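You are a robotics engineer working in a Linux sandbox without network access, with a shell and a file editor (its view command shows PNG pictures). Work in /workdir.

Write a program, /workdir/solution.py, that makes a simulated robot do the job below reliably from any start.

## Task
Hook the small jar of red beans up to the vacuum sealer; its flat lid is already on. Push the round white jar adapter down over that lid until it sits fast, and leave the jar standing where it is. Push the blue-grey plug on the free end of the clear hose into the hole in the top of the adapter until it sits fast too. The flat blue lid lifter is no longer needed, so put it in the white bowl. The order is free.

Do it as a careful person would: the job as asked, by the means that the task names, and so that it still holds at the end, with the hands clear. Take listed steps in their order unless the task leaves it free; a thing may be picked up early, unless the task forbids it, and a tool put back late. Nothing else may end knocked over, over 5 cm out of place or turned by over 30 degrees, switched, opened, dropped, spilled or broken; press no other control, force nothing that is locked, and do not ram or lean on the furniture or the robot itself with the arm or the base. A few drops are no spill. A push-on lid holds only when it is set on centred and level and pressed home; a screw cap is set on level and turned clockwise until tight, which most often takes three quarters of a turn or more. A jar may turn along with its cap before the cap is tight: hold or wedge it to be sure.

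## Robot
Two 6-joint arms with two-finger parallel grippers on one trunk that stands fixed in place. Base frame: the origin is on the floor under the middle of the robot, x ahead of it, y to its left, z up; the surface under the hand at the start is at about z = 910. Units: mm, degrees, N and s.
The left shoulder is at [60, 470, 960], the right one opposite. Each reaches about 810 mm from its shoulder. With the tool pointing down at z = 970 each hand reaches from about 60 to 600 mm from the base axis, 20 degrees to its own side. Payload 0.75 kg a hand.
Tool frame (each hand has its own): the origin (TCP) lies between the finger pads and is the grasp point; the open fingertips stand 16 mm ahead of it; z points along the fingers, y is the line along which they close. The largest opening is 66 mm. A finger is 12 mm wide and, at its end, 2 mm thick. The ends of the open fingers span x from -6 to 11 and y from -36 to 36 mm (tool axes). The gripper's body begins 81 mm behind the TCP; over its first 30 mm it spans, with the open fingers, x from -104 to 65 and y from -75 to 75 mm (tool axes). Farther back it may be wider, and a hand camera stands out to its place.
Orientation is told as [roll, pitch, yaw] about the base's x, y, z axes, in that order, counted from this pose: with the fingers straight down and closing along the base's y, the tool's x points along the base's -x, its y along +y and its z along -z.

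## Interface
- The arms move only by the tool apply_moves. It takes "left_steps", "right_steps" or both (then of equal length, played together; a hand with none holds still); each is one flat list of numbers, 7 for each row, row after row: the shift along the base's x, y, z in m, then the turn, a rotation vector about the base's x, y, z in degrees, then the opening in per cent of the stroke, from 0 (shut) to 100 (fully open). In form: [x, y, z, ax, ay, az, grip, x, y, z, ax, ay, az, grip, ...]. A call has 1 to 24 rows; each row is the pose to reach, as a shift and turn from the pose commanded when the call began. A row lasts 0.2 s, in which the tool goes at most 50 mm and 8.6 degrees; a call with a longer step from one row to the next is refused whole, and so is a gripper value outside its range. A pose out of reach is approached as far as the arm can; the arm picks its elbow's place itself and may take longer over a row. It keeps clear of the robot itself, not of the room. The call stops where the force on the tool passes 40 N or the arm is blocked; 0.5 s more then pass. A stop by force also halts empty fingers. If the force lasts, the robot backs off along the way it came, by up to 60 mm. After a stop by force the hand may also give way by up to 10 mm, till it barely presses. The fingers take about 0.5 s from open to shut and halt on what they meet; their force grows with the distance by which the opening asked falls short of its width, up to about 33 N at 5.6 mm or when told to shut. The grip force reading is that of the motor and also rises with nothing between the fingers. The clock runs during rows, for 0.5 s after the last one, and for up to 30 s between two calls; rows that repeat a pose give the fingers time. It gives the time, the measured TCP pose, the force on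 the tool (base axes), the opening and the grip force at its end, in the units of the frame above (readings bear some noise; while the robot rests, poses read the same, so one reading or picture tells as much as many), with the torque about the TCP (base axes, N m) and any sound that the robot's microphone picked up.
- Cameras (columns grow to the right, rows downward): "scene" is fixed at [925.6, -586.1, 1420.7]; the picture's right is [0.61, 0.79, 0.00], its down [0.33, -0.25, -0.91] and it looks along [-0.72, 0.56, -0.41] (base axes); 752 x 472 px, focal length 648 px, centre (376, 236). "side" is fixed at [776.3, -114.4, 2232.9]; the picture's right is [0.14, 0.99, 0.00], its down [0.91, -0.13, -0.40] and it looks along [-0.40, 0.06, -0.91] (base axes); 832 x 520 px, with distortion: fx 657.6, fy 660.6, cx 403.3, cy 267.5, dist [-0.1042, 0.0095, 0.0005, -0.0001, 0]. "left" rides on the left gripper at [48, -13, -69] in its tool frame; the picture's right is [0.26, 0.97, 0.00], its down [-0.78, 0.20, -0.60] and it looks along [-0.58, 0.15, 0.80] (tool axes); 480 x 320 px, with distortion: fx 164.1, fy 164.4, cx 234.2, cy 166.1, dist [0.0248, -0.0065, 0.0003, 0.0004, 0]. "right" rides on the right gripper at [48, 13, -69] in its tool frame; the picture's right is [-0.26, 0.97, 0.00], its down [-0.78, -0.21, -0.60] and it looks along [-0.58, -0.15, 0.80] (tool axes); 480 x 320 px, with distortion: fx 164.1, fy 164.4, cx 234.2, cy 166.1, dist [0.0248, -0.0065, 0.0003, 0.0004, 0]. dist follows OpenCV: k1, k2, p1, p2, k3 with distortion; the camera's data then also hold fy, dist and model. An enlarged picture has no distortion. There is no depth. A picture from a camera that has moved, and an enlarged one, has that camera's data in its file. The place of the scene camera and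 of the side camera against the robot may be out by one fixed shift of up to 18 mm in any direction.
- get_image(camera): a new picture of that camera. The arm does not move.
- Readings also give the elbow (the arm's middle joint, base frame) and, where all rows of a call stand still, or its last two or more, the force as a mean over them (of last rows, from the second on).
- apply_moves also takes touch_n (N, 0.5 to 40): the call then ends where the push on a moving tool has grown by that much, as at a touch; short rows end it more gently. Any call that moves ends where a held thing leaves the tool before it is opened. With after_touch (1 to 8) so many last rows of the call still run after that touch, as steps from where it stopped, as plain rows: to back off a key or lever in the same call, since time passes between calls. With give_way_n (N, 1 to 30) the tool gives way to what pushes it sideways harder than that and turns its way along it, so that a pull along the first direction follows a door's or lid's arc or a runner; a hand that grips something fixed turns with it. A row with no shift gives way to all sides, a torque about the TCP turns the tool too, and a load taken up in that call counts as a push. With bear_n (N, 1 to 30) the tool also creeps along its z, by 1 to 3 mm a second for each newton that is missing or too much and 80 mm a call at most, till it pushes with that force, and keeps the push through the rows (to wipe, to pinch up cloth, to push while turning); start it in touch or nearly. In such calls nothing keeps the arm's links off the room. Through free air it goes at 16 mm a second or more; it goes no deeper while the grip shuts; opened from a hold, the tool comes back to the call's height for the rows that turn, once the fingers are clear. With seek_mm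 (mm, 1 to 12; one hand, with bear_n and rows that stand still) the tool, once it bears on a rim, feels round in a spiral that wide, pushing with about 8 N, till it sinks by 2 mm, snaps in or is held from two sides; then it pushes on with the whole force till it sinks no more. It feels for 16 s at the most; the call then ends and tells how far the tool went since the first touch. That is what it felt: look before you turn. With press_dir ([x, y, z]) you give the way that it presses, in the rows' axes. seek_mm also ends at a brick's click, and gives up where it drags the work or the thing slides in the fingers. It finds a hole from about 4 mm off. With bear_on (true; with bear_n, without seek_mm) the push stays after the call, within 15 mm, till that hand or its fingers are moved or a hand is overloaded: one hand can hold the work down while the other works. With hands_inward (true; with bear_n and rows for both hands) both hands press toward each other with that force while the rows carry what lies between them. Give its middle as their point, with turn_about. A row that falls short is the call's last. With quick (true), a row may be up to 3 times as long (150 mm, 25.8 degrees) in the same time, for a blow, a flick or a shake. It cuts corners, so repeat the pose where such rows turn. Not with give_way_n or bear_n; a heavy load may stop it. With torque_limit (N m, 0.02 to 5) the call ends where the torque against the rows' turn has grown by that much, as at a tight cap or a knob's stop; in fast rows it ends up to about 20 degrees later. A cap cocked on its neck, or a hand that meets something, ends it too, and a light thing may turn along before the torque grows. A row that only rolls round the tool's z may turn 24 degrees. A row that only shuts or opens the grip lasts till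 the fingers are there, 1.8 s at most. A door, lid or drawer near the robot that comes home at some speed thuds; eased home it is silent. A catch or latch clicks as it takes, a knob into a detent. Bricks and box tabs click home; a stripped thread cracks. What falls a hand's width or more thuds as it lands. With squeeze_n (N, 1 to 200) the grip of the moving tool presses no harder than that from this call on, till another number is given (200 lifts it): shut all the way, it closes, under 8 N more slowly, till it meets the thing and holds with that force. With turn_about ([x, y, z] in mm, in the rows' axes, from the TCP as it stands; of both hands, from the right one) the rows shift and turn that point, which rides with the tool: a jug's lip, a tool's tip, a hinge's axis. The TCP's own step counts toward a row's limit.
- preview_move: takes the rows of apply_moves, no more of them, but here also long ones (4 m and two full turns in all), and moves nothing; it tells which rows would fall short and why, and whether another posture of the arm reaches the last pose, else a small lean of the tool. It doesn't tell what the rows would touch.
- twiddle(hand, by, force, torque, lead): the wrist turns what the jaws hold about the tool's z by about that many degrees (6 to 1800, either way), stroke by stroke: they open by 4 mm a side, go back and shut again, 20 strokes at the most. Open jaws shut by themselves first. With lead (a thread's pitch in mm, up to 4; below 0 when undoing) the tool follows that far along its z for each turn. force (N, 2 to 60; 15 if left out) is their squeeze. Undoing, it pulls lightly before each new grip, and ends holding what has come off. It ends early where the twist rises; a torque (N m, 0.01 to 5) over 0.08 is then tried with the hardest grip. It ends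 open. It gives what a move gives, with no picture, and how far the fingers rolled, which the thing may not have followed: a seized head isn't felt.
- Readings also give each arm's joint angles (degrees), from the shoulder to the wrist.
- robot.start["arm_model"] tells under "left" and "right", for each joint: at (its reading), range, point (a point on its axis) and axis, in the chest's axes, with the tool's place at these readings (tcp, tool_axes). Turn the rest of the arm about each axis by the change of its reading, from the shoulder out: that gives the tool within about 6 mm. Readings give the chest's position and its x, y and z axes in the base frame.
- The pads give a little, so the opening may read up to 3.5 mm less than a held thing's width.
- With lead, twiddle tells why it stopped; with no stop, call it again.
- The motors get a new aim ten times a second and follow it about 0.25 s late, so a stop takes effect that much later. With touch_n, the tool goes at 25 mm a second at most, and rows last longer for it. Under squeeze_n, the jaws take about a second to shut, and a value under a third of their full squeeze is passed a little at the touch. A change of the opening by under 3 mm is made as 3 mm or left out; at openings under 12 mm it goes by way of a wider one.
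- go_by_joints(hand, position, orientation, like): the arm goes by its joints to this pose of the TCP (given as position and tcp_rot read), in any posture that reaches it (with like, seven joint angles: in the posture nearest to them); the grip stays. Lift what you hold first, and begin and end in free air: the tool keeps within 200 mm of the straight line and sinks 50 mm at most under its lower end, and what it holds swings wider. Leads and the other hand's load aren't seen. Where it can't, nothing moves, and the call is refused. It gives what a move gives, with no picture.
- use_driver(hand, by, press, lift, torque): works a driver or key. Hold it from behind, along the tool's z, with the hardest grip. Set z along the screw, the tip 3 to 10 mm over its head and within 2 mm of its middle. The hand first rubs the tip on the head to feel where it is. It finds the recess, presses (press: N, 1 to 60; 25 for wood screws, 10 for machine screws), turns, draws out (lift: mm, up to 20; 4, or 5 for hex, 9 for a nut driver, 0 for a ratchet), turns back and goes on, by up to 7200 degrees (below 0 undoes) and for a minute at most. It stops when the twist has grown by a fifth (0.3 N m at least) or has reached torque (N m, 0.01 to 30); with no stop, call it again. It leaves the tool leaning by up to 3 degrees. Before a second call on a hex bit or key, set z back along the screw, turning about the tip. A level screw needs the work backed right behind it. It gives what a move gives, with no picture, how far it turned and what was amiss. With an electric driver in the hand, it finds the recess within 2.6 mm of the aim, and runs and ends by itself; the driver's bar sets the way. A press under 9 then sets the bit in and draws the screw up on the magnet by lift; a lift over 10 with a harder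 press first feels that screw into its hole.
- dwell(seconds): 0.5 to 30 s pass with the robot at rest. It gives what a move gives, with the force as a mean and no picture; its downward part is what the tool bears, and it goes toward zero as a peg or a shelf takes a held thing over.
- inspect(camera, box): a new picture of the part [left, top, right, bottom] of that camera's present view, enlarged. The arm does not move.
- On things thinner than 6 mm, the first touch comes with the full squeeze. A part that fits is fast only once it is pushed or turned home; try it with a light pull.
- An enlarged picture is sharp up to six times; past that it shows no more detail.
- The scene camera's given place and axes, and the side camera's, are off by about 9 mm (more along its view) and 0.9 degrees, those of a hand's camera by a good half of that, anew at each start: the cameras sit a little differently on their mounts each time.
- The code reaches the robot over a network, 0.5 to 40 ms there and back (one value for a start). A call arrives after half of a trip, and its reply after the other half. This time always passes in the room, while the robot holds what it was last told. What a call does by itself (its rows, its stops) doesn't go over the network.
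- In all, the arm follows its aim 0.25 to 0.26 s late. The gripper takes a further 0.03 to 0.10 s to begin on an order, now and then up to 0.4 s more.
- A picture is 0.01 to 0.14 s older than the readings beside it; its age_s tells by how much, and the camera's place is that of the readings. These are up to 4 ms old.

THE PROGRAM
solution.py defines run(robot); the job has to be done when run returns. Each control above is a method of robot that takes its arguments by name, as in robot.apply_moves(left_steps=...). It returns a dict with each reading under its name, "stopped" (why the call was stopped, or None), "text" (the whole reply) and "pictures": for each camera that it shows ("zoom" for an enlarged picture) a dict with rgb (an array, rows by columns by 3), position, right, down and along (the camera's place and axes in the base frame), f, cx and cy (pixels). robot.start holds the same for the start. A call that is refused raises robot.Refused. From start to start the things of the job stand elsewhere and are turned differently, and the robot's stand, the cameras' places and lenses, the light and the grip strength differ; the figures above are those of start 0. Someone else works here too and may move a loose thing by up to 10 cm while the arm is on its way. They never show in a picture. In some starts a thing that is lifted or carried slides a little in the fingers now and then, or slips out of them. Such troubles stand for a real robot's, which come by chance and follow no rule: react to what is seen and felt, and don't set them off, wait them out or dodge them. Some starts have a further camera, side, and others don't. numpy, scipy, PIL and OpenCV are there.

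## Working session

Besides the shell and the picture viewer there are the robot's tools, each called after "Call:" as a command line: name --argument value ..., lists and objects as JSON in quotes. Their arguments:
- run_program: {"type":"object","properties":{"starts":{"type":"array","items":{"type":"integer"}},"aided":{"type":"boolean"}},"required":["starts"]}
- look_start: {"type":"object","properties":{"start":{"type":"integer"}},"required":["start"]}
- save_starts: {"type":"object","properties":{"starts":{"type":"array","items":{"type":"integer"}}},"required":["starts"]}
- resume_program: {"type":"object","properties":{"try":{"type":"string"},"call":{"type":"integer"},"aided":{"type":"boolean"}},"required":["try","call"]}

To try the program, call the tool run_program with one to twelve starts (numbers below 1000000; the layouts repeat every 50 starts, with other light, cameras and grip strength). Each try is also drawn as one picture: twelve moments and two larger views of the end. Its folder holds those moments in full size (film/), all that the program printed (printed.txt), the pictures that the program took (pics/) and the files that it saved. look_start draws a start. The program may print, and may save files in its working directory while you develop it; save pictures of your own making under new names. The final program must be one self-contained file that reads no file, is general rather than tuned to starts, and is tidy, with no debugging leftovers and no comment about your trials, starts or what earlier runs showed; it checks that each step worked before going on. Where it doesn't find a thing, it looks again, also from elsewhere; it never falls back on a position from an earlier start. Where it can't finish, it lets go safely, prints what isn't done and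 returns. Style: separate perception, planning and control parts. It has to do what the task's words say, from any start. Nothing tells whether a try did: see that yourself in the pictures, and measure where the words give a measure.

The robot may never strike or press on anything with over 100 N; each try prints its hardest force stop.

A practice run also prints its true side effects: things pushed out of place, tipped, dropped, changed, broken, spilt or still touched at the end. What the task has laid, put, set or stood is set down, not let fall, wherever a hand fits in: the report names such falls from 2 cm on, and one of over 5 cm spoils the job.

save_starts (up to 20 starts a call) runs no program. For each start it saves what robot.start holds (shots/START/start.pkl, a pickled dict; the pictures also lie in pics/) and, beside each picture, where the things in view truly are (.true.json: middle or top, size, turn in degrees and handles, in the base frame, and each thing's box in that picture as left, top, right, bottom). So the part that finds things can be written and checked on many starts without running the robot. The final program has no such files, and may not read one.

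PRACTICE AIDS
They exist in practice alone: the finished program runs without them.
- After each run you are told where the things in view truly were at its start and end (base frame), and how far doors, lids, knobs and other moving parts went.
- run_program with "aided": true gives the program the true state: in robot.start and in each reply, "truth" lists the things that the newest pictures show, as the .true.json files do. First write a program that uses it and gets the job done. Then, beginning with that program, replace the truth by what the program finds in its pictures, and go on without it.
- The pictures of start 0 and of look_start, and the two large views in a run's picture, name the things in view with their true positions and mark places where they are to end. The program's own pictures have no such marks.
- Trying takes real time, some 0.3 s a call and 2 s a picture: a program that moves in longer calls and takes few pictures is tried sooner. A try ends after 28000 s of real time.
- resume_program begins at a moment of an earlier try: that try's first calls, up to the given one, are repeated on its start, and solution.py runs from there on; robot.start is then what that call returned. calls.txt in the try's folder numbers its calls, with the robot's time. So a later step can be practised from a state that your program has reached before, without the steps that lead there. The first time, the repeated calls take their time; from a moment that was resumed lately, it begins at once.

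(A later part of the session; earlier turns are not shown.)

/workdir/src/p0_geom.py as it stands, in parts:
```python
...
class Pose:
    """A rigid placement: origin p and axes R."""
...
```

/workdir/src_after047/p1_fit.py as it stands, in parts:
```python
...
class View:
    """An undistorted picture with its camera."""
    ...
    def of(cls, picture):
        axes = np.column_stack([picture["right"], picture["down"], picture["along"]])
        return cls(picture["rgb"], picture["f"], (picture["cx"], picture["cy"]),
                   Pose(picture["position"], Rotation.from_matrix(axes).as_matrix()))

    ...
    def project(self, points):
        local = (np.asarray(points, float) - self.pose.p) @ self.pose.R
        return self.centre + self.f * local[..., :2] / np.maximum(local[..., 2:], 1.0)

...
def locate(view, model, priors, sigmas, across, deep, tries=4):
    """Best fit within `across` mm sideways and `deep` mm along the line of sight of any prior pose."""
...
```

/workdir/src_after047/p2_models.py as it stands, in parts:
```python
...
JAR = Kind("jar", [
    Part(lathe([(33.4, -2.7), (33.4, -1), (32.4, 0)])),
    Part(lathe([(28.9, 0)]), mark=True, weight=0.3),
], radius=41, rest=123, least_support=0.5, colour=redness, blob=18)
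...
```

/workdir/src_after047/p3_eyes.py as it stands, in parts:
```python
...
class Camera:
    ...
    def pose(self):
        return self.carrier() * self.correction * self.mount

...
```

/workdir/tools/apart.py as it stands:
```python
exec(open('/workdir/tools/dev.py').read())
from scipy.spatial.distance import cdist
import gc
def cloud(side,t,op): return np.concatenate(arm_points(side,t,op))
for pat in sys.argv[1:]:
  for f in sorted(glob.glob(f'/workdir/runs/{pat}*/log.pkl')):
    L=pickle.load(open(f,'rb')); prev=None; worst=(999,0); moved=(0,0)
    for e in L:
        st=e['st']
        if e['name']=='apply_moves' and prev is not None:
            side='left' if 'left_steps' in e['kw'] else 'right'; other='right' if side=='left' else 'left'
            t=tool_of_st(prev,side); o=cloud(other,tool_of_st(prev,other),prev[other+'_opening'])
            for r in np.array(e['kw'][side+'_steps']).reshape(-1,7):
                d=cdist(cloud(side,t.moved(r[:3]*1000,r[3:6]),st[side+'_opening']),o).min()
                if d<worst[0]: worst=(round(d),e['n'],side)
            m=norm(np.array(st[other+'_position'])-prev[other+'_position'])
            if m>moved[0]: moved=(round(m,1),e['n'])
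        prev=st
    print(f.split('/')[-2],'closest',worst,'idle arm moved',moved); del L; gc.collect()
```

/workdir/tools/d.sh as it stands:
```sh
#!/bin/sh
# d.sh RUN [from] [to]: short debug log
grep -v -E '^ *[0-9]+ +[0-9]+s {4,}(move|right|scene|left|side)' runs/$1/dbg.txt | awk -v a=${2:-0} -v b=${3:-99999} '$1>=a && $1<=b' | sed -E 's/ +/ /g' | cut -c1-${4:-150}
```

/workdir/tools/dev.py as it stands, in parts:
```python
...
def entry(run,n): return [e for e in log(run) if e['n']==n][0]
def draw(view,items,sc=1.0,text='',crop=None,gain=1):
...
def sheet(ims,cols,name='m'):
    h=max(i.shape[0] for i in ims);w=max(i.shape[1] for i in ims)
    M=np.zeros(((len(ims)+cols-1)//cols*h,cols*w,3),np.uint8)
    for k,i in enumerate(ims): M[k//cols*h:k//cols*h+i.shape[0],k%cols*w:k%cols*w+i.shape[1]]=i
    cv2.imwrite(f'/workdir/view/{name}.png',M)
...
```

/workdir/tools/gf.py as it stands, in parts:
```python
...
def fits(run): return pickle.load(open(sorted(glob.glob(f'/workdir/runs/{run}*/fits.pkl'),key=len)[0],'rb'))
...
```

Call:
run_program --starts '[616,639,613,526,403,543,507,537]' --aided true

```text
start 616: the program ran to its end; ended at 358 s after 250 calls; force stops 0; side effects: none; picture: runs/050_start616/film.png
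truly, at the start (base frame, mm): sealed bean jar middle [381.0, 70.0, 971.0], turned -86.0 degrees; jar sealer adapter middle [437.0, -52.0, 936.0], turned 157.0 degrees; lid lifter middle [258.0, -12.0, 919.0], turned 92.0 degrees; used dish top [313.0, -282.0, 918.0], turned 159.0 degrees; sealed bean jar lid middle [381.0, 70.0, 1032.0], turned -156.0 degrees; used dish middle [313.0, -282.0, 944.0], turned 159.0 degrees; grey hose plug middle [442.0, 239.0, 916.0], turned -78.0 degrees; clear hose middle [609.0, 190.0, 956.0]
truly, at the end (base frame, mm): sealed bean jar middle [381.0, 69.0, 971.0], turned -86.0 degrees; jar sealer adapter middle [381.0, 69.0, 1044.0], turned 142.0 degrees; lid lifter middle [314.0, -285.0, 956.0], turned 90.0 degrees; used dish top [314.0, -284.0, 918.0], turned 160.0 degrees; used dish middle [314.0, -284.0, 944.0], turned 160.0 degrees; spare jar lid middle [545.0, -485.0, 912.0], turned -50.0 degrees; kitchen scale tare button middle [464.0, 725.0, 929.0], slid to -0.0 (shut 0.0, open 2.0); empty pint jar middle [590.0, -700.0, 971.0], turned -80.0 degrees; grey hose plug middle [381.0, 70.0, 1077.0], turned 76.0 degrees; clear hose middle [565.0, 137.0, 1068.0]; dehydrator timer dial middle [661.0, 675.0, 1020.0], turned to 0.0 degrees (shut 0.0, open 270.0); sealed bean jar lid middle [381.0, 69.0, 1032.0], turned -154.0 degrees
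truly, parts that move: kitchen scale tare button slides from 0 (shut) to 2 (open) mm: -0 at the start, -0 to -0 on the way, -0 at the end; dehydrator timer dial turns from 0 (shut) to 270 (open) degrees: 0 at the start, 0 to 0 on the way, 0 at the end; top right unit drawer slides from 0 (shut) to 475 (open) mm: 0 at the start, 0 to 0 on the way, 0 at the end; sealer lock lever turns from 0 (shut) to 75 (open) degrees: 0 at the start, 0 to 0 on the way, -0 at the end; sealer lid turns from 0 (shut) to 100 (open) degrees: -0 at the start, -0 to -0 on the way, -0 at the end; stop button slides from 0 (shut) to 2 (open) mm: -0 at the start, -0 to -0 on the way, -0 at the end; seal button slides from 0 (shut) to 2 (open) mm: -0 at the start, -0 to -0 on the way, -0 at the end; vacuum button slides from 0 (shut) to 2 (open) mm: -0 at the start, -0 to -0 on the way, -0 at the end
250  358s END cpu 50

start 639: the program ran to its end; ended at 318 s after 221 calls; force stops 0; side effects: none; picture: runs/050_start639/film.png
truly, at the start (base frame, mm): sealed bean jar middle [372.0, 193.0, 971.0], turned 33.0 degrees; jar sealer adapter middle [440.0, -12.0, 936.0], turned 171.0 degrees; lid lifter middle [333.0, 48.0, 919.0], turned 112.0 degrees; used dish top [380.0, -243.0, 918.0], turned -105.0 degrees; sealed bean jar lid middle [372.0, 193.0, 1032.0], turned -37.0 degrees; used dish middle [380.0, -243.0, 944.0], turned -105.0 degrees; grey hose plug middle [442.0, 339.0, 916.0], turned -78.0 degrees; spare jar lid middle [545.0, -385.0, 912.0], turned -50.0 degrees; empty pint jar middle [590.0, -600.0, 971.0], turned -80.0 degrees; bent used jar lid middle [525.0, -678.0, 914.0], turned 110.0 degrees; clear hose middle [609.0, 290.0, 956.0];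 top right unit drawer middle [457.0, -455.0, 781.0], slid to 0.0 (shut 0.0, open 475.0)
truly, at the end (base frame, mm): sealed bean jar middle [372.0, 193.0, 971.0], turned 33.0 degrees; jar sealer adapter middle [372.0, 193.0, 1044.0], turned 172.0 degrees; lid lifter middle [384.0, -251.0, 959.0], turned 97.0 degrees; used dish top [382.0, -241.0, 918.0], turned -105.0 degrees; grey hose plug middle [372.0, 193.0, 1077.0], turned 79.0 degrees; sealed bean jar lid middle [372.0, 193.0, 1032.0], turned -36.0 degrees; used dish middle [382.0, -241.0, 944.0], turned -105.0 degrees; clear hose middle [560.0, 247.0, 1068.0]; spare jar lid middle [545.0, -385.0, 912.0], turned -50.0 degrees; empty pint jar middle [590.0, -600.0, 971.0], turned -80.0 degrees; bent used jar lid middle [525.0, -678.0, 914.0], turned 110.0 degrees; screw band middle [685.0, 472.0, 919.0], turned -90.0 degrees
truly, parts that move: top right unit drawer slides from 0 (shut) to 475 (open) mm: 0 at the start, 0 to 0 on the way, 0 at the end; sealer lid turns from 0 (shut) to 100 (open) degrees: -0 at the start, -0 to -0 on the way, -0 at the end; sealer lock lever turns from 0 (shut) to 75 (open) degrees: 0 at the start, 0 to 0 on the way, -0 at the end; vacuum button slides from 0 (shut) to 2 (open) mm: -0 at the start, -0 to -0 on the way, -0 at the end; seal button slides from 0 (shut) to 2 (open) mm: -0 at the start, -0 to -0 on the way, -0 at the end; stop button slides from 0 (shut) to 2 (open) mm: -0 at the start, -0 to -0 on the way, -0 at the end; right middle cupboard door turns from 0 (shut) to 108 (open) degrees: 0 at the start, 0 to 0 on the way, 0 at the end
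221  318s END cpu 60

start 613: the program ran to its end; ended at 417 s after 293 calls; force stops 0; side effects: none; picture: runs/050_start613/film.png
truly, at the start (base frame, mm): sealed bean jar middle [547.0, 276.0, 971.0], turned -105.0 degrees; jar sealer adapter middle [501.0, 148.0, 936.0], turned -84.0 degrees; lid lifter middle [303.0, 120.0, 919.0], turned -78.0 degrees; used dish top [511.0, -150.0, 918.0], turned -111.0 degrees; sealed bean jar lid middle [547.0, 275.0, 1032.0], turned -175.0 degrees; grey hose plug middle [492.0, 389.0, 916.0], turned -78.0 degrees; empty pint jar middle [640.0, -550.0, 971.0], turned -80.0 degrees; bent used jar lid middle [575.0, -628.0, 914.0], turned 110.0 degrees; spare jar lid middle [595.0, -335.0, 912.0], turned -50.0 degrees; clear hose middle [664.0, 349.0, 957.0]; top right unit drawer middle [507.0, -405.0, 781.0], slid to 0.0 (shut 0.0, open 475.0); used dish middle [511.0, -150.0, 944.0], turned -111.0 degrees
truly, at the end (base frame, mm): sealed bean jar middle [547.0, 276.0, 971.0], turned -106.0 degrees; jar sealer adapter middle [547.0, 276.0, 1044.0], turned -82.0 degrees; lid lifter middle [511.0, -149.0, 956.0], turned -107.0 degrees; used dish top [512.0, -149.0, 918.0], turned -111.0 degrees; grey hose plug middle [547.0, 276.0, 1077.0], turned 101.0 degrees; sealed bean jar lid middle [547.0, 276.0, 1032.0], turned -174.0 degrees; empty pint jar middle [640.0, -550.0, 971.0], turned -80.0 degrees; bent used jar lid middle [575.0, -628.0, 914.0], turned 110.0 degrees; spare jar lid middle [595.0, -335.0, 912.0], turned -50.0 degrees; clear hose middle [683.0, 311.0, 1048.0]; used dish middle [512.0, -149.0, 944.0], turned -111.0 degrees; top right unit drawer middle [507.0, -405.0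, 781.0], slid to 0.0 (shut 0.0, open 475.0)
truly, parts that move: top right unit drawer slides from 0 (shut) to 475 (open) mm: 0 at the start, 0 to 0 on the way, 0 at the end; sealer lock lever turns from 0 (shut) to 75 (open) degrees: 0 at the start, 0 to 0 on the way, -0 at the end; sealer lid turns from 0 (shut) to 100 (open) degrees: -0 at the start, -0 to -0 on the way, -0 at the end; vacuum button slides from 0 (shut) to 2 (open) mm: -0 at the start, -0 to -0 on the way, -0 at the end; right middle cupboard door turns from 0 (shut) to 108 (open) degrees: 0 at the start, 0 to 0 on the way, 0 at the end; stop button slides from 0 (shut) to 2 (open) mm: -0 at the start, -0 to -0 on the way, -0 at the end; seal button slides from 0 (shut) to 2 (open) mm: -0 at the start, -0 to -0 on the way, -0 at the end; second right unit drawer slides from 0 (shut) to 475 (open) mm: 0 at the start, 0 to 0 on the way, 0 at the end
293  417s END cpu 70

start 526: the program ran to its end; ended at 638 s after 466 calls; force stops 0; side effects: none; picture: runs/050_start526/film.png
truly, at the start (base frame, mm): sealed bean jar middle [400.0, 4.0, 971.0], turned -106.0 degrees; jar sealer adapter middle [484.0, -134.0, 936.0], turned 178.0 degrees; lid lifter middle [308.0, -4.0, 919.0], turned -89.0 degrees; used dish top [307.0, -356.0, 918.0], turned -24.0 degrees; sealed bean jar lid middle [400.0, 4.0, 1032.0], turned -176.0 degrees; used dish middle [307.0, -356.0, 944.0], turned -24.0 degrees; grey hose plug middle [442.0, 239.0, 916.0], turned -78.0 degrees; clear hose middle [609.0, 190.0, 956.0]
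truly, at the end (base frame, mm): sealed bean jar middle [399.0, 4.0, 971.0], turned -108.0 degrees; jar sealer adapter middle [399.0, 4.0, 1044.0], turned 171.0 degrees; lid lifter middle [306.0, -355.0, 957.0], turned -46.0 degrees; used dish top [307.0, -356.0, 918.0], turned -24.0 degrees; used dish middle [307.0, -356.0, 944.0], turned -24.0 degrees; spare jar lid middle [545.0, -485.0, 912.0], turned -50.0 degrees; empty pint jar middle [590.0, -700.0, 971.0], turned -80.0 degrees; top right unit drawer middle [457.0, -555.0, 781.0], slid to 0.0 (shut 0.0, open 475.0); dehydrator timer dial middle [661.0, 675.0, 1020.0], turned to 0.0 degrees (shut 0.0, open 270.0)
truly, parts that move: dehydrator timer dial turns from 0 (shut) to 270 (open) degrees: 0 at the start, 0 to 0 on the way, 0 at the end; top right unit drawer slides from 0 (shut) to 475 (open) mm: 0 at the start, 0 to 0 on the way, 0 at the end; sealer lock lever turns from 0 (shut) to 75 (open) degrees: 0 at the start, 0 to 0 on the way, -0 at the end; sealer lid turns from 0 (shut) to 100 (open) degrees: -0 at the start, -0 to -0 on the way, -0 at the end; stop button slides from 0 (shut) to 2 (open) mm: -0 at the start, -0 to -0 on the way, -0 at the end; seal button slides from 0 (shut) to 2 (open) mm: -0 at the start, -0 to -0 on the way, -0 at the end; vacuum button slides from 0 (shut) to 2 (open) mm: -0 at the start, -0 to -0 on the way, -0 at the end; right middle cupboard door turns from 0 (shut) to 108 (open) degrees: 0 at the start, 0 to 0 on the way, 0 at the end
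466  638s END cpu 130

start 403: the program ran to its end; ended at 330 s after 228 calls; force stops 0; side effects: none; picture: runs/050_start403/film.png
truly, at the start (base frame, mm): sealed bean jar middle [424.0, 199.0, 971.0], turned -118.0 degrees; jar sealer adapter middle [430.0, 9.0, 936.0], turned 173.0 degrees; lid lifter middle [417.0, -91.0, 919.0], turned 8.0 degrees; used dish top [407.0, -236.0, 918.0], turned 166.0 degrees; sealed bean jar lid middle [424.0, 199.0, 1032.0], turned 172.0 degrees; grey hose plug middle [492.0, 289.0, 916.0], turned -78.0 degrees; used dish middle [407.0, -236.0, 944.0], turned 166.0 degrees; spare jar lid middle [595.0, -435.0, 912.0], turned -50.0 degrees; clear hose middle [659.0, 240.0, 956.0]; empty pint jar middle [640.0, -650.0, 971.0], turned -80.0 degrees; top right unit drawer middle [507.0, -505.0, 781.0], slid to 0.0 (shut 0.0, open 475.0)
truly, at the end (base frame, mm): sealed bean jar middle [424.0, 199.0, 971.0], turned -118.0 degrees; jar sealer adapter middle [424.0, 199.0, 1044.0], turned 172.0 degrees; lid lifter middle [405.0, -233.0, 957.0], turned 8.0 degrees; used dish top [406.0, -236.0, 918.0], turned 166.0 degrees; grey hose plug middle [424.0, 200.0, 1077.0], turned 74.0 degrees; sealed bean jar lid middle [424.0, 199.0, 1032.0], turned 173.0 degrees; used dish middle [406.0, -236.0, 944.0], turned 166.0 degrees; spare jar lid middle [595.0, -435.0, 912.0], turned -50.0 degrees; clear hose middle [612.0, 223.0, 1067.0]; empty pint jar middle [640.0, -650.0, 971.0], turned -80.0 degrees; top right unit drawer middle [507.0, -505.0, 781.0], slid to 0.0 (shut 0.0, open 475.0); kitchen scale tare button middle [514.0, 775.0, 929.0], slid to -0.0 (shut 0.0, open 2.0); bent used jar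 lid middle [575.0, -728.0, 914.0], turned 110.0 degrees
truly, parts that move: top right unit drawer slides from 0 (shut) to 475 (open) mm: 0 at the start, 0 to 0 on the way, 0 at the end; kitchen scale tare button slides from 0 (shut) to 2 (open) mm: -0 at the start, -0 to -0 on the way, -0 at the end; sealer lid turns from 0 (shut) to 100 (open) degrees: -0 at the start, -0 to -0 on the way, -0 at the end; sealer lock lever turns from 0 (shut) to 75 (open) degrees: 0 at the start, 0 to 0 on the way, 0 at the end; vacuum button slides from 0 (shut) to 2 (open) mm: -0 at the start, -0 to -0 on the way, -0 at the end; seal button slides from 0 (shut) to 2 (open) mm: -0 at the start, -0 to -0 on the way, -0 at the end; right middle cupboard door turns from 0 (shut) to 108 (open) degrees: 0 at the start, 0 to 0 on the way, 0 at the end; second right unit drawer slides from 0 (shut) to 475 (open) mm: 0 at the start, 0 to 0 on the way, 0 at the end
228  330s END cpu 56

start 543: the program ran to its end; ended at 488 s after 281 calls; force stops 0; side effects: none; picture: runs/050_start543/film.png
truly, at the start (base frame, mm): sealed bean jar middle [371.0, 316.0, 971.0], turned 6.0 degrees; jar sealer adapter middle [490.0, 155.0, 936.0], turned -39.0 degrees; lid lifter middle [337.0, 95.0, 919.0], turned 25.0 degrees; used dish top [318.0, -277.0, 918.0], turned 70.0 degrees; sealed bean jar lid middle [371.0, 316.0, 1032.0], turned -63.0 degrees; used dish middle [318.0, -277.0, 944.0], turned 70.0 degrees; grey hose plug middle [442.0, 339.0, 916.0], turned -78.0 degrees; spare jar lid middle [545.0, -385.0, 912.0], turned -50.0 degrees; empty pint jar middle [590.0, -600.0, 971.0], turned -80.0 degrees; bent used jar lid middle [525.0, -678.0, 914.0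], turned 110.0 degrees; clear hose middle [609.0, 290.0, 956.0]; top right unit drawer middle [457.0, -455.0, 781.0], slid to 0.0 (shut 0.0, open 475.0)
truly, at the end (base frame, mm): sealed bean jar middle [370.0, 316.0, 971.0], turned 6.0 degrees; jar sealer adapter middle [370.0, 316.0, 1044.0], turned -39.0 degrees; lid lifter middle [317.0, -277.0, 957.0], turned 26.0 degrees; used dish top [319.0, -276.0, 918.0], turned 71.0 degrees; grey hose plug middle [370.0, 316.0, 1077.0], turned 129.0 degrees; sealed bean jar lid middle [370.0, 316.0, 1032.0], turned -63.0 degrees; used dish middle [319.0, -276.0, 944.0], turned 71.0 degrees; clear hose middle [562.0, 314.0, 1067.0]; spare jar lid middle [545.0, -385.0, 912.0], turned -50.0 degrees; empty pint jar middle [590.0, -600.0, 971.0], turned -80.0 degrees; bent used jar lid middle [525.0, -678.0, 914.0], turned 110.0 degrees; screw band middle [685.0, 472.0, 919.0], turned -90.0 degrees; flat jar lid middle [685.0, 472.0, 912.0], turned 70.0 degrees
truly, parts that move: top right unit drawer slides from 0 (shut) to 475 (open) mm: 0 at the start, 0 to 0 on the way, 0 at the end; kitchen scale tare button slides from 0 (shut) to 2 (open) mm: -0 at the start, -0 to -0 on the way, -0 at the end; sealer lid turns from 0 (shut) to 100 (open) degrees: -0 at the start, -0 to -0 on the way, -0 at the end; vacuum button slides from 0 (shut) to 2 (open) mm: -0 at the start, -0 to -0 on the way, -0 at the end; sealer lock lever turns from 0 (shut) to 75 (open) degrees: 0 at the start, 0 to 0 on the way, -0 at the end; stop button slides from 0 (shut) to 2 (open) mm: -0 at the start, -0 to -0 on the way, -0 at the end; seal button slides from 0 (shut) to 2 (open) mm: -0 at the start, -0 to -0 on the way, -0 at the end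; right middle cupboard door turns from 0 (shut) to 108 (open) degrees: 0 at the start, 0 to 0 on the way, 0 at the end
281  488s END cpu 115

start 507: the program ran to its end; ended at 291 s after 187 calls; force stops 0; side effects: none; picture: runs/050_start507/film.png
truly, at the start (base frame, mm): sealed bean jar middle [375.0, 125.0, 971.0], turned -86.0 degrees; jar sealer adapter middle [400.0, -16.0, 936.0], turned 11.0 degrees; lid lifter middle [259.0, -57.0, 919.0], turned 94.0 degrees; used dish top [454.0, -280.0, 918.0], turned 150.0 degrees; sealed bean jar lid middle [375.0, 125.0, 1032.0], turned -156.0 degrees; grey hose plug middle [442.0, 239.0, 916.0], turned -78.0 degrees; used dish middle [454.0, -280.0, 944.0], turned 150.0 degrees; clear hose middle [609.0, 190.0, 956.0]
truly, at the end (base frame, mm): sealed bean jar middle [375.0, 124.0, 971.0], turned -86.0 degrees; jar sealer adapter middle [375.0, 124.0, 1044.0], turned 7.0 degrees; lid lifter middle [456.0, -280.0, 956.0], turned 94.0 degrees; used dish top [454.0, -280.0, 918.0], turned 151.0 degrees; used dish middle [454.0, -280.0, 944.0], turned 151.0 degrees; spare jar lid middle [545.0, -485.0, 912.0], turned -50.0 degrees; grey hose plug middle [375.0, 124.0, 1077.0], turned 81.0 degrees; kitchen scale tare button middle [464.0, 725.0, 929.0], slid to -0.0 (shut 0.0, open 2.0); sealed bean jar lid middle [375.0, 124.0, 1032.0], turned -155.0 degrees; empty pint jar middle [590.0, -700.0, 971.0], turned -80.0 degrees; clear hose middle [563.0, 161.0, 1067.0]; top right unit drawer middle [457.0, -555.0, 781.0], slid to 0.0 (shut 0.0, open 475.0); dehydrator timer dial middle [661.0, 675.0, 1020.0], turned to 0.0 degrees (shut 0.0, open 270.0)
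truly, parts that move: kitchen scale tare button slides from 0 (shut) to 2 (open) mm: -0 at the start, -0 to -0 on the way, -0 at the end; dehydrator timer dial turns from 0 (shut) to 270 (open) degrees: 0 at the start, 0 to 0 on the way, 0 at the end; top right unit drawer slides from 0 (shut) to 475 (open) mm: 0 at the start, 0 to 0 on the way, 0 at the end; sealer lock lever turns from 0 (shut) to 75 (open) degrees: 0 at the start, 0 to 0 on the way, -0 at the end; sealer lid turns from 0 (shut) to 100 (open) degrees: -0 at the start, -0 to -0 on the way, -0 at the end; right middle cupboard door turns from 0 (shut) to 108 (open) degrees: 0 at the start, 0 to 0 on the way, 0 at the end; stop button slides from 0 (shut) to 2 (open) mm: -0 at the start, -0 to -0 on the way, -0 at the end; seal button slides from 0 (shut) to 2 (open) mm: -0 at the start, -0 to -0 on the way, -0 at the end
187  290s END cpu 55

start 537: the program ran to its end; ended at 266 s after 183 calls; force stops 0; side effects: none; picture: runs/050_start537/film.png
truly, at the start (base frame, mm): sealed bean jar middle [401.0, 199.0, 971.0], turned -76.0 degrees; jar sealer adapter middle [417.0, 82.0, 936.0], turned 97.0 degrees; lid lifter middle [295.0, 121.0, 919.0], turned -92.0 degrees; used dish top [413.0, -224.0, 918.0], turned -111.0 degrees; sealed bean jar lid middle [401.0, 199.0, 1032.0], turned -146.0 degrees; grey hose plug middle [442.0, 339.0, 916.0], turned -78.0 degrees; used dish middle [413.0, -224.0, 944.0], turned -111.0 degrees; spare jar lid middle [545.0, -385.0, 912.0], turned -50.0 degrees; empty pint jar middle [590.0, -600.0, 971.0], turned -80.0 degrees; clear hose middle [609.0, 290.0, 956.0]; bent used jar lid middle [525.0, -678.0, 914.0], turned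 110.0 degrees; top right unit drawer middle [457.0, -455.0, 781.0], slid to 0.0 (shut 0.0, open 475.0)
truly, at the end (base frame, mm): sealed bean jar middle [401.0, 199.0, 971.0], turned -76.0 degrees; jar sealer adapter middle [401.0, 199.0, 1044.0], turned 67.0 degrees; lid lifter middle [413.0, -222.0, 957.0], turned -93.0 degrees; used dish top [414.0, -223.0, 918.0], turned -111.0 degrees; grey hose plug middle [401.0, 199.0, 1077.0], turned 82.0 degrees; sealed bean jar lid middle [401.0, 199.0, 1032.0], turned -145.0 degrees; used dish middle [414.0, -223.0, 944.0], turned -111.0 degrees; spare jar lid middle [545.0, -385.0, 912.0], turned -50.0 degrees; clear hose middle [577.0, 250.0, 1065.0]; empty pint jar middle [590.0, -600.0, 971.0], turned -80.0 degrees; bent used jar lid middle [525.0, -678.0, 914.0], turned 110.0 degrees; screw band middle [685.0, 472.0, 919.0], turned -90.0 degrees
truly, parts that move: top right unit drawer slides from 0 (shut) to 475 (open) mm: 0 at the start, 0 to 0 on the way, 0 at the end; sealer lock lever turns from 0 (shut) to 75 (open) degrees: 0 at the start, 0 to 0 on the way, -0 at the end; sealer lid turns from 0 (shut) to 100 (open) degrees: -0 at the start, -0 to -0 on the way, -0 at the end; vacuum button slides from 0 (shut) to 2 (open) mm: -0 at the start, -0 to -0 on the way, -0 at the end; kitchen scale tare button slides from 0 (shut) to 2 (open) mm: -0 at the start, -0 to -0 on the way, -0 at the end; right middle cupboard door turns from 0 (shut) to 108 (open) degrees: 0 at the start, 0 to 0 on the way, 0 at the end; seal button slides from 0 (shut) to 2 (open) mm: -0 at the start, -0 to -0 on the way, -0 at the end
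183  266s END cpu 45
```

```bash
cd /workdir && python tools/apart.py 050; grep -H -E 'bowl from' runs/050*/dbg.txt | sed -E 's/ +/ /g; s/runs.050_start//; s/.dbg.txt//' | cut -c1-130; tools/d.sh 050_start526 0 500 140 | grep -E 'take|slide|heard|released|TROUBLE|NOT|FIND|>>' 
```

```text
050_start403 closest (52, 91, 'left') idle arm moved (1.8, 14)
050_start507 closest (60, 99, 'left') idle arm moved (2.0, 16)
050_start526 closest (53, 237, 'left') idle arm moved (2.2, 16)
050_start537 closest (61, 71, 'left') idle arm moved (1.9, 14)
050_start543 closest (113, 179, 'left') idle arm moved (2.5, 15)
050_start613 closest (116, 162, 'left') idle arm moved (4.0, 186)
050_start616 closest (30, 147, 'left') idle arm moved (1.7, 201)
050_start639 closest (50, 77, 'left') idle arm moved (1.7, 220)
403:119 168s bowl from 0 bowl [ 405.2 -243.2 939.9] err [-1.8 -7.2 -4.1] tilt 2.3 sup 0.63 seen 0.35
507: 47 95s bowl from 0 bowl [ 456.8 -279.6 944. ] err [2.8 0.4 0. ] tilt 2.3 sup 0.83 seen 0.42
526:115 256s bowl from 0 bowl [ 306.9 -360.4 944.2] err [-0.1 -4.4 0.2] tilt 1.3 sup 0.72 seen 0.37
537:107 152s bowl from 0 bowl [ 414.7 -222.1 939.6] err [ 1.7 1.9 -4.4] tilt 3.6 sup 0.77 seen 0.35
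543:107 235s bowl from 0 bowl [ 316.7 -273.1 946. ] err [-1.3 3.9 2. ] tilt 1.5 sup 0.81 seen 0.39
613: 47 92s bowl from 0 bowl [ 510.3 -147.6 944.8] err [-0.7 2.4 0.8] tilt 1.4 sup 0.87 seen 0.26
616: 52 98s bowl from 0 bowl [ 316.2 -284.1 941.7] err [ 3.2 -2.1 -2.3] tilt 1.3 sup 0.82 seen 0.33
639:143 195s bowl from 70 bowl [ 381.8 -247.1 946.2] err [ 1.8 -4.1 2.2] tilt 2.7 sup 0.86 seen 0.35
 32 77s FIND plug
 62 165s take lid lifter left final False cost 3.8 [-47. 29. 93. -48. 39. 80.]
 91 211s released li[ 334 -138 919] t0
 95 224s take lid lifter right final True cost 1.7 [48. 29. 82. 0. 69. 93.]
122 262s released 
126 267s take adapter right final False cost 0.0 [39. 36. 65. -3. 59. 10.]
149 296s released ad[ 335 -101 936] t0
152 305s take adapter left final True cost 0.5 [-77. 56. 45. 57. 61. -84.]
376 504s adapter released ja[399 5 971] t0 ad[ 399 5 1042] t0
395 531s >> heard: snap
400 541s take plug left final True cost 1.0 [ -33. 35. 72. 8. 79. -128.]
456 617s >> heard: snap
460 623s plug released pl[ 400 5 1077] t2
```

View /workdir/runs/050_start526/film.png

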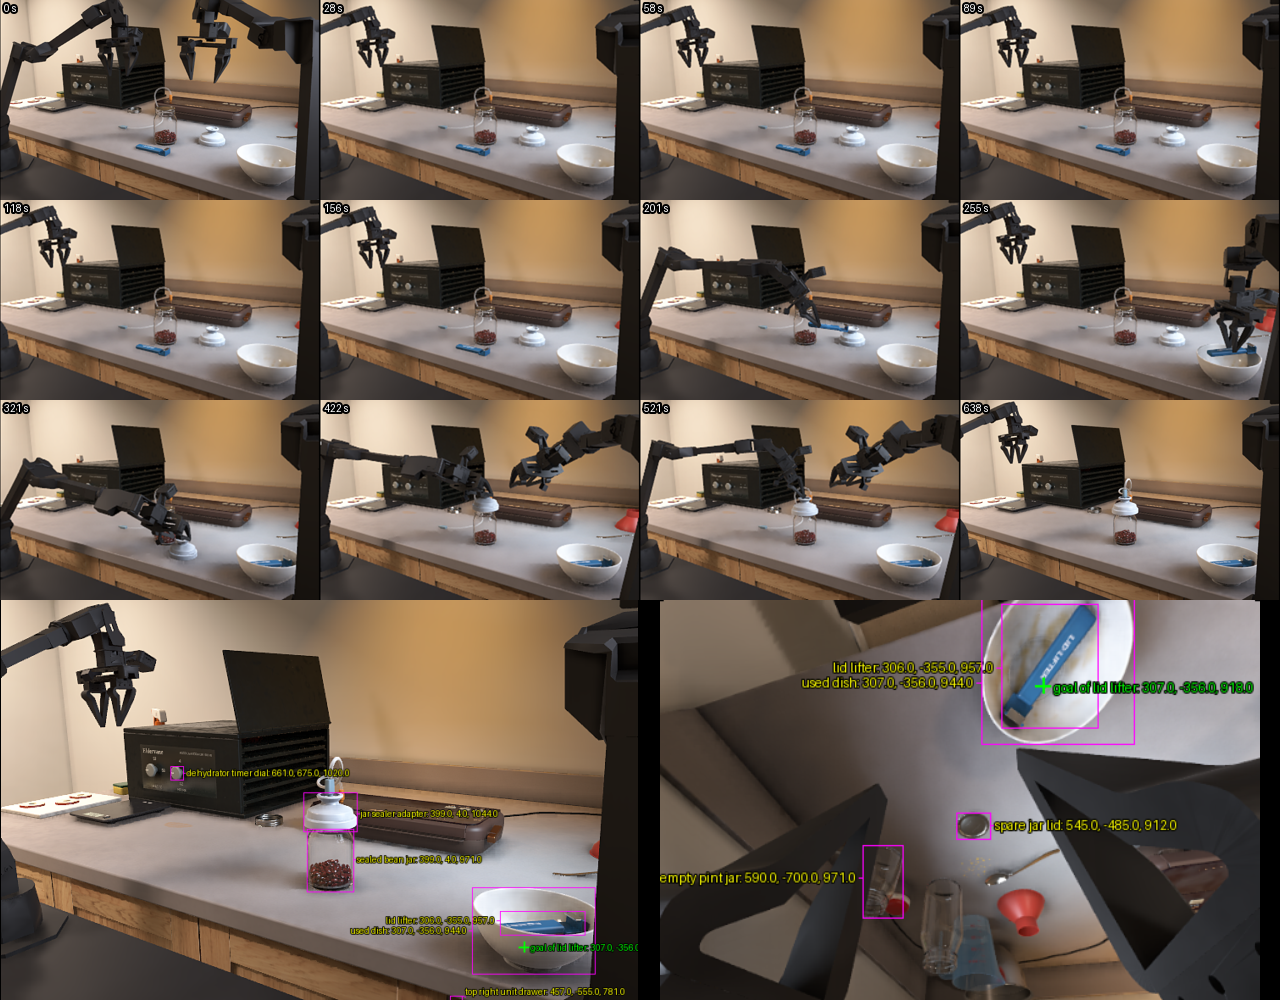

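```bash
cd /workdir && tools/d.sh 050_start526 150 380 150 | head -70
```

```text
150 300s travel miss 5 mm 1 deg
151 300s slant right [ 1. -5.1 0. ]
151 300s check right adapter [ 343. -109.3 930.7] err [ 8. -8.3 -5.3] tilt 1.0 sup 0.84 seen 1.00
152 305s travel miss 9 mm 1 deg
152 305s take adapter left final True cost 0.5 [-77. 56. 45. 57. 61. -84.]
155 315s travel miss 17 mm 2 deg
159 317s standoff 110 adapter [ 345.1 -100.4 944.8] err [10.1 0.6 8.8] tilt 6.0 sup 0.77 seen 1.00
162 320s standoff 45 adapter [343.4 -99.9 940.7] err [8.4 1.1 4.7] tilt 6.3 sup 0.86 seen 0.73
164 321s standoff 16 adapter [ 342.1 -100.8 939.6] err [7.1 0.2 3.6] tilt 6.4 sup 0.83 seen 0.68
165 323s miss [0.9 0.4 0.4]
166 324s width 41.0
169 329s travel miss 11 mm 1 deg
169 329s carried adapter [-66. 37. 41. 44. 67. -56.]
170 329s hold adapter [5.3 0. 3.3] moved [-0.1 0.8 1.4] turned [-3.2 -1.5 4.8] sup 0.83 seen 0.55
172 336s travel miss 9 mm 2 deg
175 342s travel miss 9 mm 1 deg
176 342s GAP [ 7.4 -10.6 69.3] ax [0.6 2. ] true [ 5.7 -13.9 67.7] tilt 1 F [3.9, -11.0, 0.8] op 41.0
179 344s GAP [ 0. -0.4 61.6] ax [0.4 0. ] true [-1.2 -3. 57.7] tilt 1 F [10.6, -24.7, 7.7] op 41.0
183 348s GAP [-1.4 2.7 24.4] ax [0.6 1.1] true [-2.3 -1.5 19.7] tilt 1 F [-5.4, 10.8, -7.8] op 41.0
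187 350s GAP [-0.4 -0.6 23.4] ax [-0.2 -0.1] true [-1.9 -3. 18.7] tilt 2 F [0.3, -0.8, 6.2] op 41.0
192 354s GAP [-1.1 -1.8 3.1] ax [-0.1 -0.5] true [-1.9 -3.8 -1.3] tilt 3 F [6.7, -18.4, 3.0] op 41.0
197 358s GAP [-0.5 1.8 5. ] ax [ 0.2 -1.7] true [-1.1 -0.2 1.7] tilt 4 F [2.4, -1.2, -7.8] op 40.7
200 359s GAP [-0.2 -0.1 5.5] ax [ 0.3 -0.2] true [-1.1 -1.9 1.7] tilt 2 F [7.3, -23.6, 4.4] op 40.7
210 368s GAP [-1.6 0.1 54. ] ax [ 1. -0.7] true [-2.5 -2.7 49.7] tilt 2 F [-6.7, 18.1, -10.1] op 40.3
213 370s GAP [-0.3 -1.9 59.3] ax [ 0.6 -0.1] true [-1.3 -4. 54.7] tilt 2 F [-0.2, 2.4, -7.9] op 40.3
218 375s GAP [-2.5 1.2 23.4] ax [0.8 0.8] true [-3.4 -3.4 18.7] tilt 2 F [-0.2, -2.8, -7.7] op 40.3
222 377s GAP [-0.1 0.9 23.3] ax [-0.4 0.8] true [-1.8 -3.4 18.7] tilt 2 F [1.5, -3.9, 5.5] op 40.3
227 381s GAP [-1. -0.1 2.7] ax [ 0.1 -0.8] true [-3. -4.6 -1.3] tilt 3 F [-7.6, 18.2, -6.5] op 40.3
232 385s GAP [ 1. -0.2 5.4] ax [ 0.2 -0.5] true [-1.1 -4.8 2.7] tilt 3 F [-0.4, 1.1, -9.7] op 40.3
235 386s GAP [-0.1 -0.1 5.1] ax [ 0.6 -0.4] true [-2.3 -3.8 1.7] tilt 3 F [7.7, -15.4, 0.7] op 40.3
244 394s GAP [ 0.9 2.7 55.5] ax [-0.3 -1. ] true [-0.9 -3.5 52.7] tilt 4 F [-8.4, 16.4, -9.3] op 40.0
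247 396s GAP [-0.4 1.4 61.9] ax [ 0.4 -0.3] true [-2.2 -4.9 58.7] tilt 2 F [-1.8, 4.7, -8.7] op 40.0
250 399s GAP [-1.3 -1.4 22.1] ax [1.3 0.7] true [-2.6 -4.3 18.7] tilt 2 F [5.9, -18.4, 4.6] op 40.0
254 402s GAP [-1.5 1.1 23.8] ax [ 0.8 -0.6] true [-3.4 -0.7 18.7] tilt 4 F [-5.6, 14.7, -6.8] op 40.0
259 406s GAP [-0.6 0.6 6.8] ax [0.4 0.1] true [-1.2 -0. 0.7] tilt 3 F [7.1, -18.6, 2.5] op 40.0
267 413s GAP [-5.6 3.3 41.2] ax [3.3 1.2] true [-7.5 -1.5 36.7] tilt 2 F [1.1, -0.2, -9.1] op 40.0
270 415s GAP [-1.6 -2.1 66.5] ax [0.1 0. ] true [-4. -5. 60.7] tilt 3 F [-5.7, 18.9, -7.8] op 40.0
274 418s GAP [-0.4 -1.5 24.2] ax [0.3 0.1] true [-2.1 -4. 18.7] tilt 3 F [-7.4, 13.5, -4.5] op 40.0
279 422s GAP [-1.1 -1.8 3.9] ax [ 1.2 -0.1] true [-3.5 -3.9 -1.3] tilt 3 F [6.8, -21.0, 2.3] op 40.0
284 426s GAP [-1. -1.3 6.8] ax [ 0.7 -0.6] true [-2.3 -3.7 1.7] tilt 3 F [0.5, 2.3, -8.8] op 40.0
289 430s GAP [-1.5 0.5 5.2] ax [ 0.9 -0.1] true [-3.4 -2. -0.3] tilt 3 F [6.8, -19.5, -0.1] op 40.0
294 433s GAP [ 0.5 -0.5 6.4] ax [0.2 0.3] true [-1.1 -3.1 0.7] tilt 3 F [-1.0, -2.2, 3.3] op 40.0
306 444s GAP [-2.1 0.2 42.6] ax [ 0.6 -0.8] true [-4.3 -4.7 37.7] tilt 4 F [1.2, -0.6, -9.9] op 40.0
310 448s GAP [ 0.6 0.1 63.1] ax [0.6 0.5] true [-1.3 -4.2 57.7] tilt 3 F [6.5, -22.0, 3.6] op 40.0
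315 452s GAP [ 0.2 0.3 22.4] ax [ 0.3 -0.5] true [-1.1 -3.8 16.7] tilt 4 F [-4.4, 17.5, -4.2] op 40.0
318 454s GAP [ 0.1 -0.3 6.5] ax [ 0.4 -0.6] true [-1.2 -3.7 -0.3] tilt 4 F [-0.3, -0.9, 4.8] op 40.0
323 458s GAP [ 0.4 -0.5 4.3] ax [ 1. -0.9] true [-1.5 -4.6 -0.3] tilt 4 F [-1.8, 1.2, -7.7] op 40.0
330 464s GAP [-1.7 -3.2 47.4] ax [ 0.3 -2.2] true [-3.1 -5. 43.7] tilt 4 F [1.6, -1.3, -9.6] op 39.6
333 466s GAP [-1.3 0.6 61. ] ax [-0.2 -0.1] true [-2.9 -2. 56.7] tilt 2 F [7.0, -21.2, 4.3] op 39.6
337 470s GAP [-0.3 3.4 23.2] ax [0.1 1.1] true [-2.1 -1.5 18.7] tilt 2 F [-2.9, 7.8, 1.0] op 39.6
340 472s GAP [-0.5 0.5 20.9] ax [ 0.1 -0.2] true [-2. -4.9 16.7] tilt 3 F [-4.8, 17.9, -3.9] op 39.6
344 475s GAP [-1.1 -0.2 5.1] ax [ 0.5 -0.3] true [-3.2 -4.9 1.7] tilt 3 F [-6.9, 16.8, -3.9] op 39.6
351 481s GAP [-3.4 -5. 38.7] ax [-1. -3.4] true [-3.6 -6.5 38.7] tilt 4 F [2.4, -1.1, -10.1] op 39.6
354 483s GAP [-0.3 -1.6 61.5] ax [ 0.5 -0.2] true [-0.2 -1.9 62.7] tilt 1 F [-2.0, -3.7, -7.6] op 39.6
358 487s GAP [-0. 1.5 23.3] ax [0.4 0.8] true [-0.2 1.7 23.7] tilt 1 F [1.5, -7.0, 4.5] op 39.6
363 491s GAP [0. 0.3 4.2] ax [ 0.1 -0.3] true [-0.1 0.1 3.7] tilt 0 F [-5.9, 16.4, -4.0] op 39.6
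373 500s GAP [ 0.4 0.9 -14.3] ax [-0.1 0.1] true [ 1. -0. -14.3] tilt 0 F [0.0, -3.6, 7.8] op 39.6
376 504s adapter released ja[399 5 971] t0 ad[ 399 5 1042] t0
```

```bash
cd /workdir && awk '($1>=170 && $1<=201) || ($1>=344 && $1<=364)' runs/050_start526/dbg.txt | grep -v move | sed -E 's/ +/ /g' | cut -c1-170
```

```text
172 336s travel miss 9 mm 2 deg
173 336s right [ 5. -32.8 73.9] ax [-0.1 1.2] sd [0.4 2.6 1.8] over [0. 0. 0.] jar 0.82/1.00 adapter 0.76/1.00
174 336s scene [ 1.9 -14.4 73.2] ax [1.3 2.4] sd [8.8 5.7 3. ] over [0. 0. 0.] jar 0.66/1.00 adapter 0.69/1.00
175 342s travel miss 9 mm 1 deg
176 342s right [ 6.9 -11.7 66.8] ax [-0.3 1.3] sd [0.7 2.2 1.4] over [0. 0. 0.] jar 0.83/1.00 adapter 0.74/1.00
176 342s GAP [ 7.4 -10.6 69.3] ax [0.6 2. ] true [ 5.7 -13.9 67.7] tilt 1 F [3.9, -11.0, 0.8] op 41.0
178 344s scene [-6.5 -4.6 65. ] ax [0.9 0.6] sd [4.3 2.8 1.8] over [-6.1 -3.7 1.2] jar 0.63/1.00 adapter 0.68/1.00
179 344s right [-1.3 -5. 57.1] ax [-1.5 -2.5] sd [0.6 1.4 1.3] over [-0.4 -1.2 -0. ] jar 0.80/1.00 adapter 0.75/0.90
179 344s GAP [ 0. -0.4 61.6] ax [0.4 0. ] true [-1.2 -3. 57.7] tilt 1 F [10.6, -24.7, 7.7] op 41.0
182 348s scene [-8.2 -1.5 26.9] ax [0.9 1.5] sd [2.5 1.6 1.4] over [-6.9 -4.3 1.5] jar 0.66/1.00 adapter 0.88/0.59
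183 348s right [-2.5 -2.4 19.7] ax [-1.6 -2.4] sd [0.4 0.9 1.2] over [-1.3 -4.6 0. ] jar 0.55/0.83 adapter 0.77/0.74
183 348s GAP [-1.4 2.7 24.4] ax [0.6 1.1] true [-2.3 -1.5 19.7] tilt 1 F [-5.4, 10.8, -7.8] op 41.0
186 350s scene [-7.9 -5.3 26.2] ax [0.1 0.1] sd [2.5 1.6 1.4] over [-6.9 -4.3 1.8] jar 0.61/1.00 adapter 0.89/0.60
187 350s right [-1.7 -4.2 18. ] ax [-2.6 -2.6] sd [0.4 0.9 1.3] over [-1.2 -4.1 0.7] jar 0.51/0.81 adapter 0.79/0.74
187 350s GAP [-0.4 -0.6 23.4] ax [-0.2 -0.1] true [-1.9 -3. 18.7] tilt 2 F [0.3, -0.8, 6.2] op 41.0
191 354s scene [-8.8 -6.6 6.2] ax [ 0.2 -0.2] sd [2.5 1.6 1.4] over [-7.6 -4.8 2. ] jar 0.83/0.24 adapter 0.89/0.58
192 354s right [-1.9 -4.2 -1.5] ax [-2.3 -2.9] sd [0.4 0.9 1.3] over [-0.8 -2.7 0.5] jar 0.00/0.00 adapter 0.81/0.66
192 354s GAP [-1.1 -1.8 3.1] ax [-0.1 -0.5] true [-1.9 -3.8 -1.3] tilt 3 F [6.7, -18.4, 3.0] op 41.0
196 358s scene [-7.7 -2.7 8.3] ax [ 0.5 -1.6] sd [2.5 1.7 1.4] over [-7.8 -4.9 2.3] jar 0.73/0.40 adapter 0.86/0.57
197 358s right [-1.4 -0.7 1.1] ax [-2.1 -4.1] sd [0.4 0.9 1.3] over [-0.3 -1.1 0.3] jar 0.61/0.46 adapter 0.84/0.69
197 358s GAP [-0.5 1.8 5. ] ax [ 0.2 -1.7] true [-1.1 -0.2 1.7] tilt 4 F [2.4, -1.2, -7.8] op 40.7
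199 359s scene [-6.4 -4. 8.5] ax [ 0.7 -0. ] sd [2.5 1.7 1.4] over [-7.5 -4.7 2.2] jar 0.75/0.43 adapter 0.82/0.58
200 359s right [-0.9 -2.5 1.3] ax [-2.1 -2.4] sd [0.4 0.9 1.3] over [-0.4 -1.5 0.4] jar 0.58/0.48 adapter 0.83/0.69
200 359s GAP [-0.2 -0.1 5.5] ax [ 0.3 -0.2] true [-1.1 -1.9 1.7] tilt 2 F [7.3, -23.6, 4.4] op 40.7
344 475s right [-1.6 -2.3 0.7] ax [-1.3 -2.2] sd [0.4 1. 1.3] over [-0.3 -1. 0.3] jar 0.54/0.45 adapter 0.83/0.66
344 475s GAP [-1.1 -0.2 5.1] ax [ 0.5 -0.3] true [-3.2 -4.9 1.7] tilt 3 F [-6.9, 16.8, -3.9] op 39.6
350 481s scene [-4.2 -5.5 39. ] ax [-0.9 -3.7] sd [2.7 1.7 1.4] over [-8.9 -5.6 2.7] jar 0.79/1.00 adapter 0.71/1.00
351 481s right [-3.4 -4.7 38.2] ax [-1.1 -3.1] sd [0.4 1. 1.2] over [-0.2 -0.7 0.2] jar 0.76/1.00 adapter 0.63/1.00
351 481s GAP [-3.4 -5. 38.7] ax [-1. -3.4] true [-3.6 -6.5 38.7] tilt 4 F [2.4, -1.1, -10.1] op 39.6
353 483s scene [ 3.2 0.6 60.9] ax [ 0.4 -0.2] sd [2.7 1.7 1.4] over [-0.8 -0.5 0.2] jar 0.85/1.00 adapter 0.64/1.00
354 483s right [-0.2 -1. 61.6] ax [ 0.5 -0.3] sd [0.5 1.3 1.3] over [ 0.1 0.4 -0.1] jar 0.78/1.00 adapter 0.69/0.94
354 483s GAP [-0.3 -1.6 61.5] ax [ 0.5 -0.2] true [-0.2 -1.9 62.7] tilt 1 F [-2.0, -3.7, -7.6] op 39.6
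357 487s scene [ 4.6 4.4 22.4] ax [0.5 0.8] sd [2.1 1.3 1.3] over [ 3.5 2.2 -0.6] jar 0.80/1.00 adapter 0.87/0.59
358 487s right [ 0.4 3. 22.7] ax [0.4 0.6] sd [0.4 1.1 1.3] over [ 0.2 0.6 -0. ] jar 0.78/0.73 adapter 0.81/0.71
358 487s GAP [-0. 1.5 23.3] ax [0.4 0.8] true [-0.2 1.7 23.7] tilt 1 F [1.5, -7.0, 4.5] op 39.6
362 491s scene [4.7 3.3 3. ] ax [ 0.1 -0.2] sd [2.1 1.3 1.3] over [ 4.6 2.9 -1. ] jar 0.69/0.53 adapter 0.93/0.56
363 491s right [0.5 1.9 3.6] ax [ 0.1 -0.4] sd [0.4 1.1 1.3] over [ 0.5 1.6 -0.3] jar 0.75/0.36 adapter 0.78/0.75
363 491s GAP [0. 0.3 4.2] ax [ 0.1 -0.3] true [-0.1 0.1 3.7] tilt 0 F [-5.9, 16.4, -4.0] op 39.6
```

```bash
cd /workdir && cat > /tmp/a.py <<'E'
exec(open('/workdir/tools/dev.py').read())
run='050_start526'
F=pickle.load(open(f'/workdir/runs/{run}/fits.pkl','rb'))
ims=[]
for n in (174,182,350,353):
    x=[f for f in F if f['n']==n and f['kind']=='jar'][0]
    v=View.of(entry(run,n)['r']['pictures']['zoom']); v.pose=Pose(*x['view']); v.hidden=np.unpackbits(x['hidden'])[:v.hidden.size].reshape(v.hidden.shape)
    P=Pose(*x['pose']); c=v.project(P.p); print(n,P.p,x['support'],v.size,v.f)
    crop=(max(c[0]-110,0),max(c[1]-80,0),c[0]+110,c[1]+80)
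    ims.append(draw(v,[(JAR.model,P)],3,'%d %.2f'%(n,x['support']),crop))
    if n==174:
        for tries in (5,10,20,40):
            t=time.time(); f=locate(v,JAR.model,[Pose([401,6,1030])],[30,30,30,1,1,.01],30,60,tries); print(tries,f.pose.p,f.support,'%.1fs'%(time.time()-t))
sheet(ims,2)
E
python /tmp/a.py; grep -E 'check .* jar' runs/050_start526/dbg.txt
```

```text
174 [ 401.33  -12.35 1006.07] 0.6588164829480486 [752 472] 2101.7
5 [ 390.93  -17.61 1013.76] 0.8214184399827145 0.4s
10 [ 391.23  -17.41 1013.67] 0.8300697216844034 0.5s
20 [ 391.25  -17.4  1013.66] 0.8324868113089708 0.8s
40 [ 391.25  -17.4  1013.66] 0.8324868113089708 1.4s
182 [ 402.43  -12.73 1005.67] 0.658735338661394 [752 472] 3874.0
350 [ 393.4   -14.93 1012.35] 0.7900528937815456 [752 472] 3221.5
353 [ 389.11  -17.53 1013.68] 0.8534840979376177 [752 472] 2942.8
 24   51s check right jar [ 407.5   -3.8 1028.4] err [ 7.5 -7.8 -4.6] tilt 1.2 sup 0.80 seen 1.00
```

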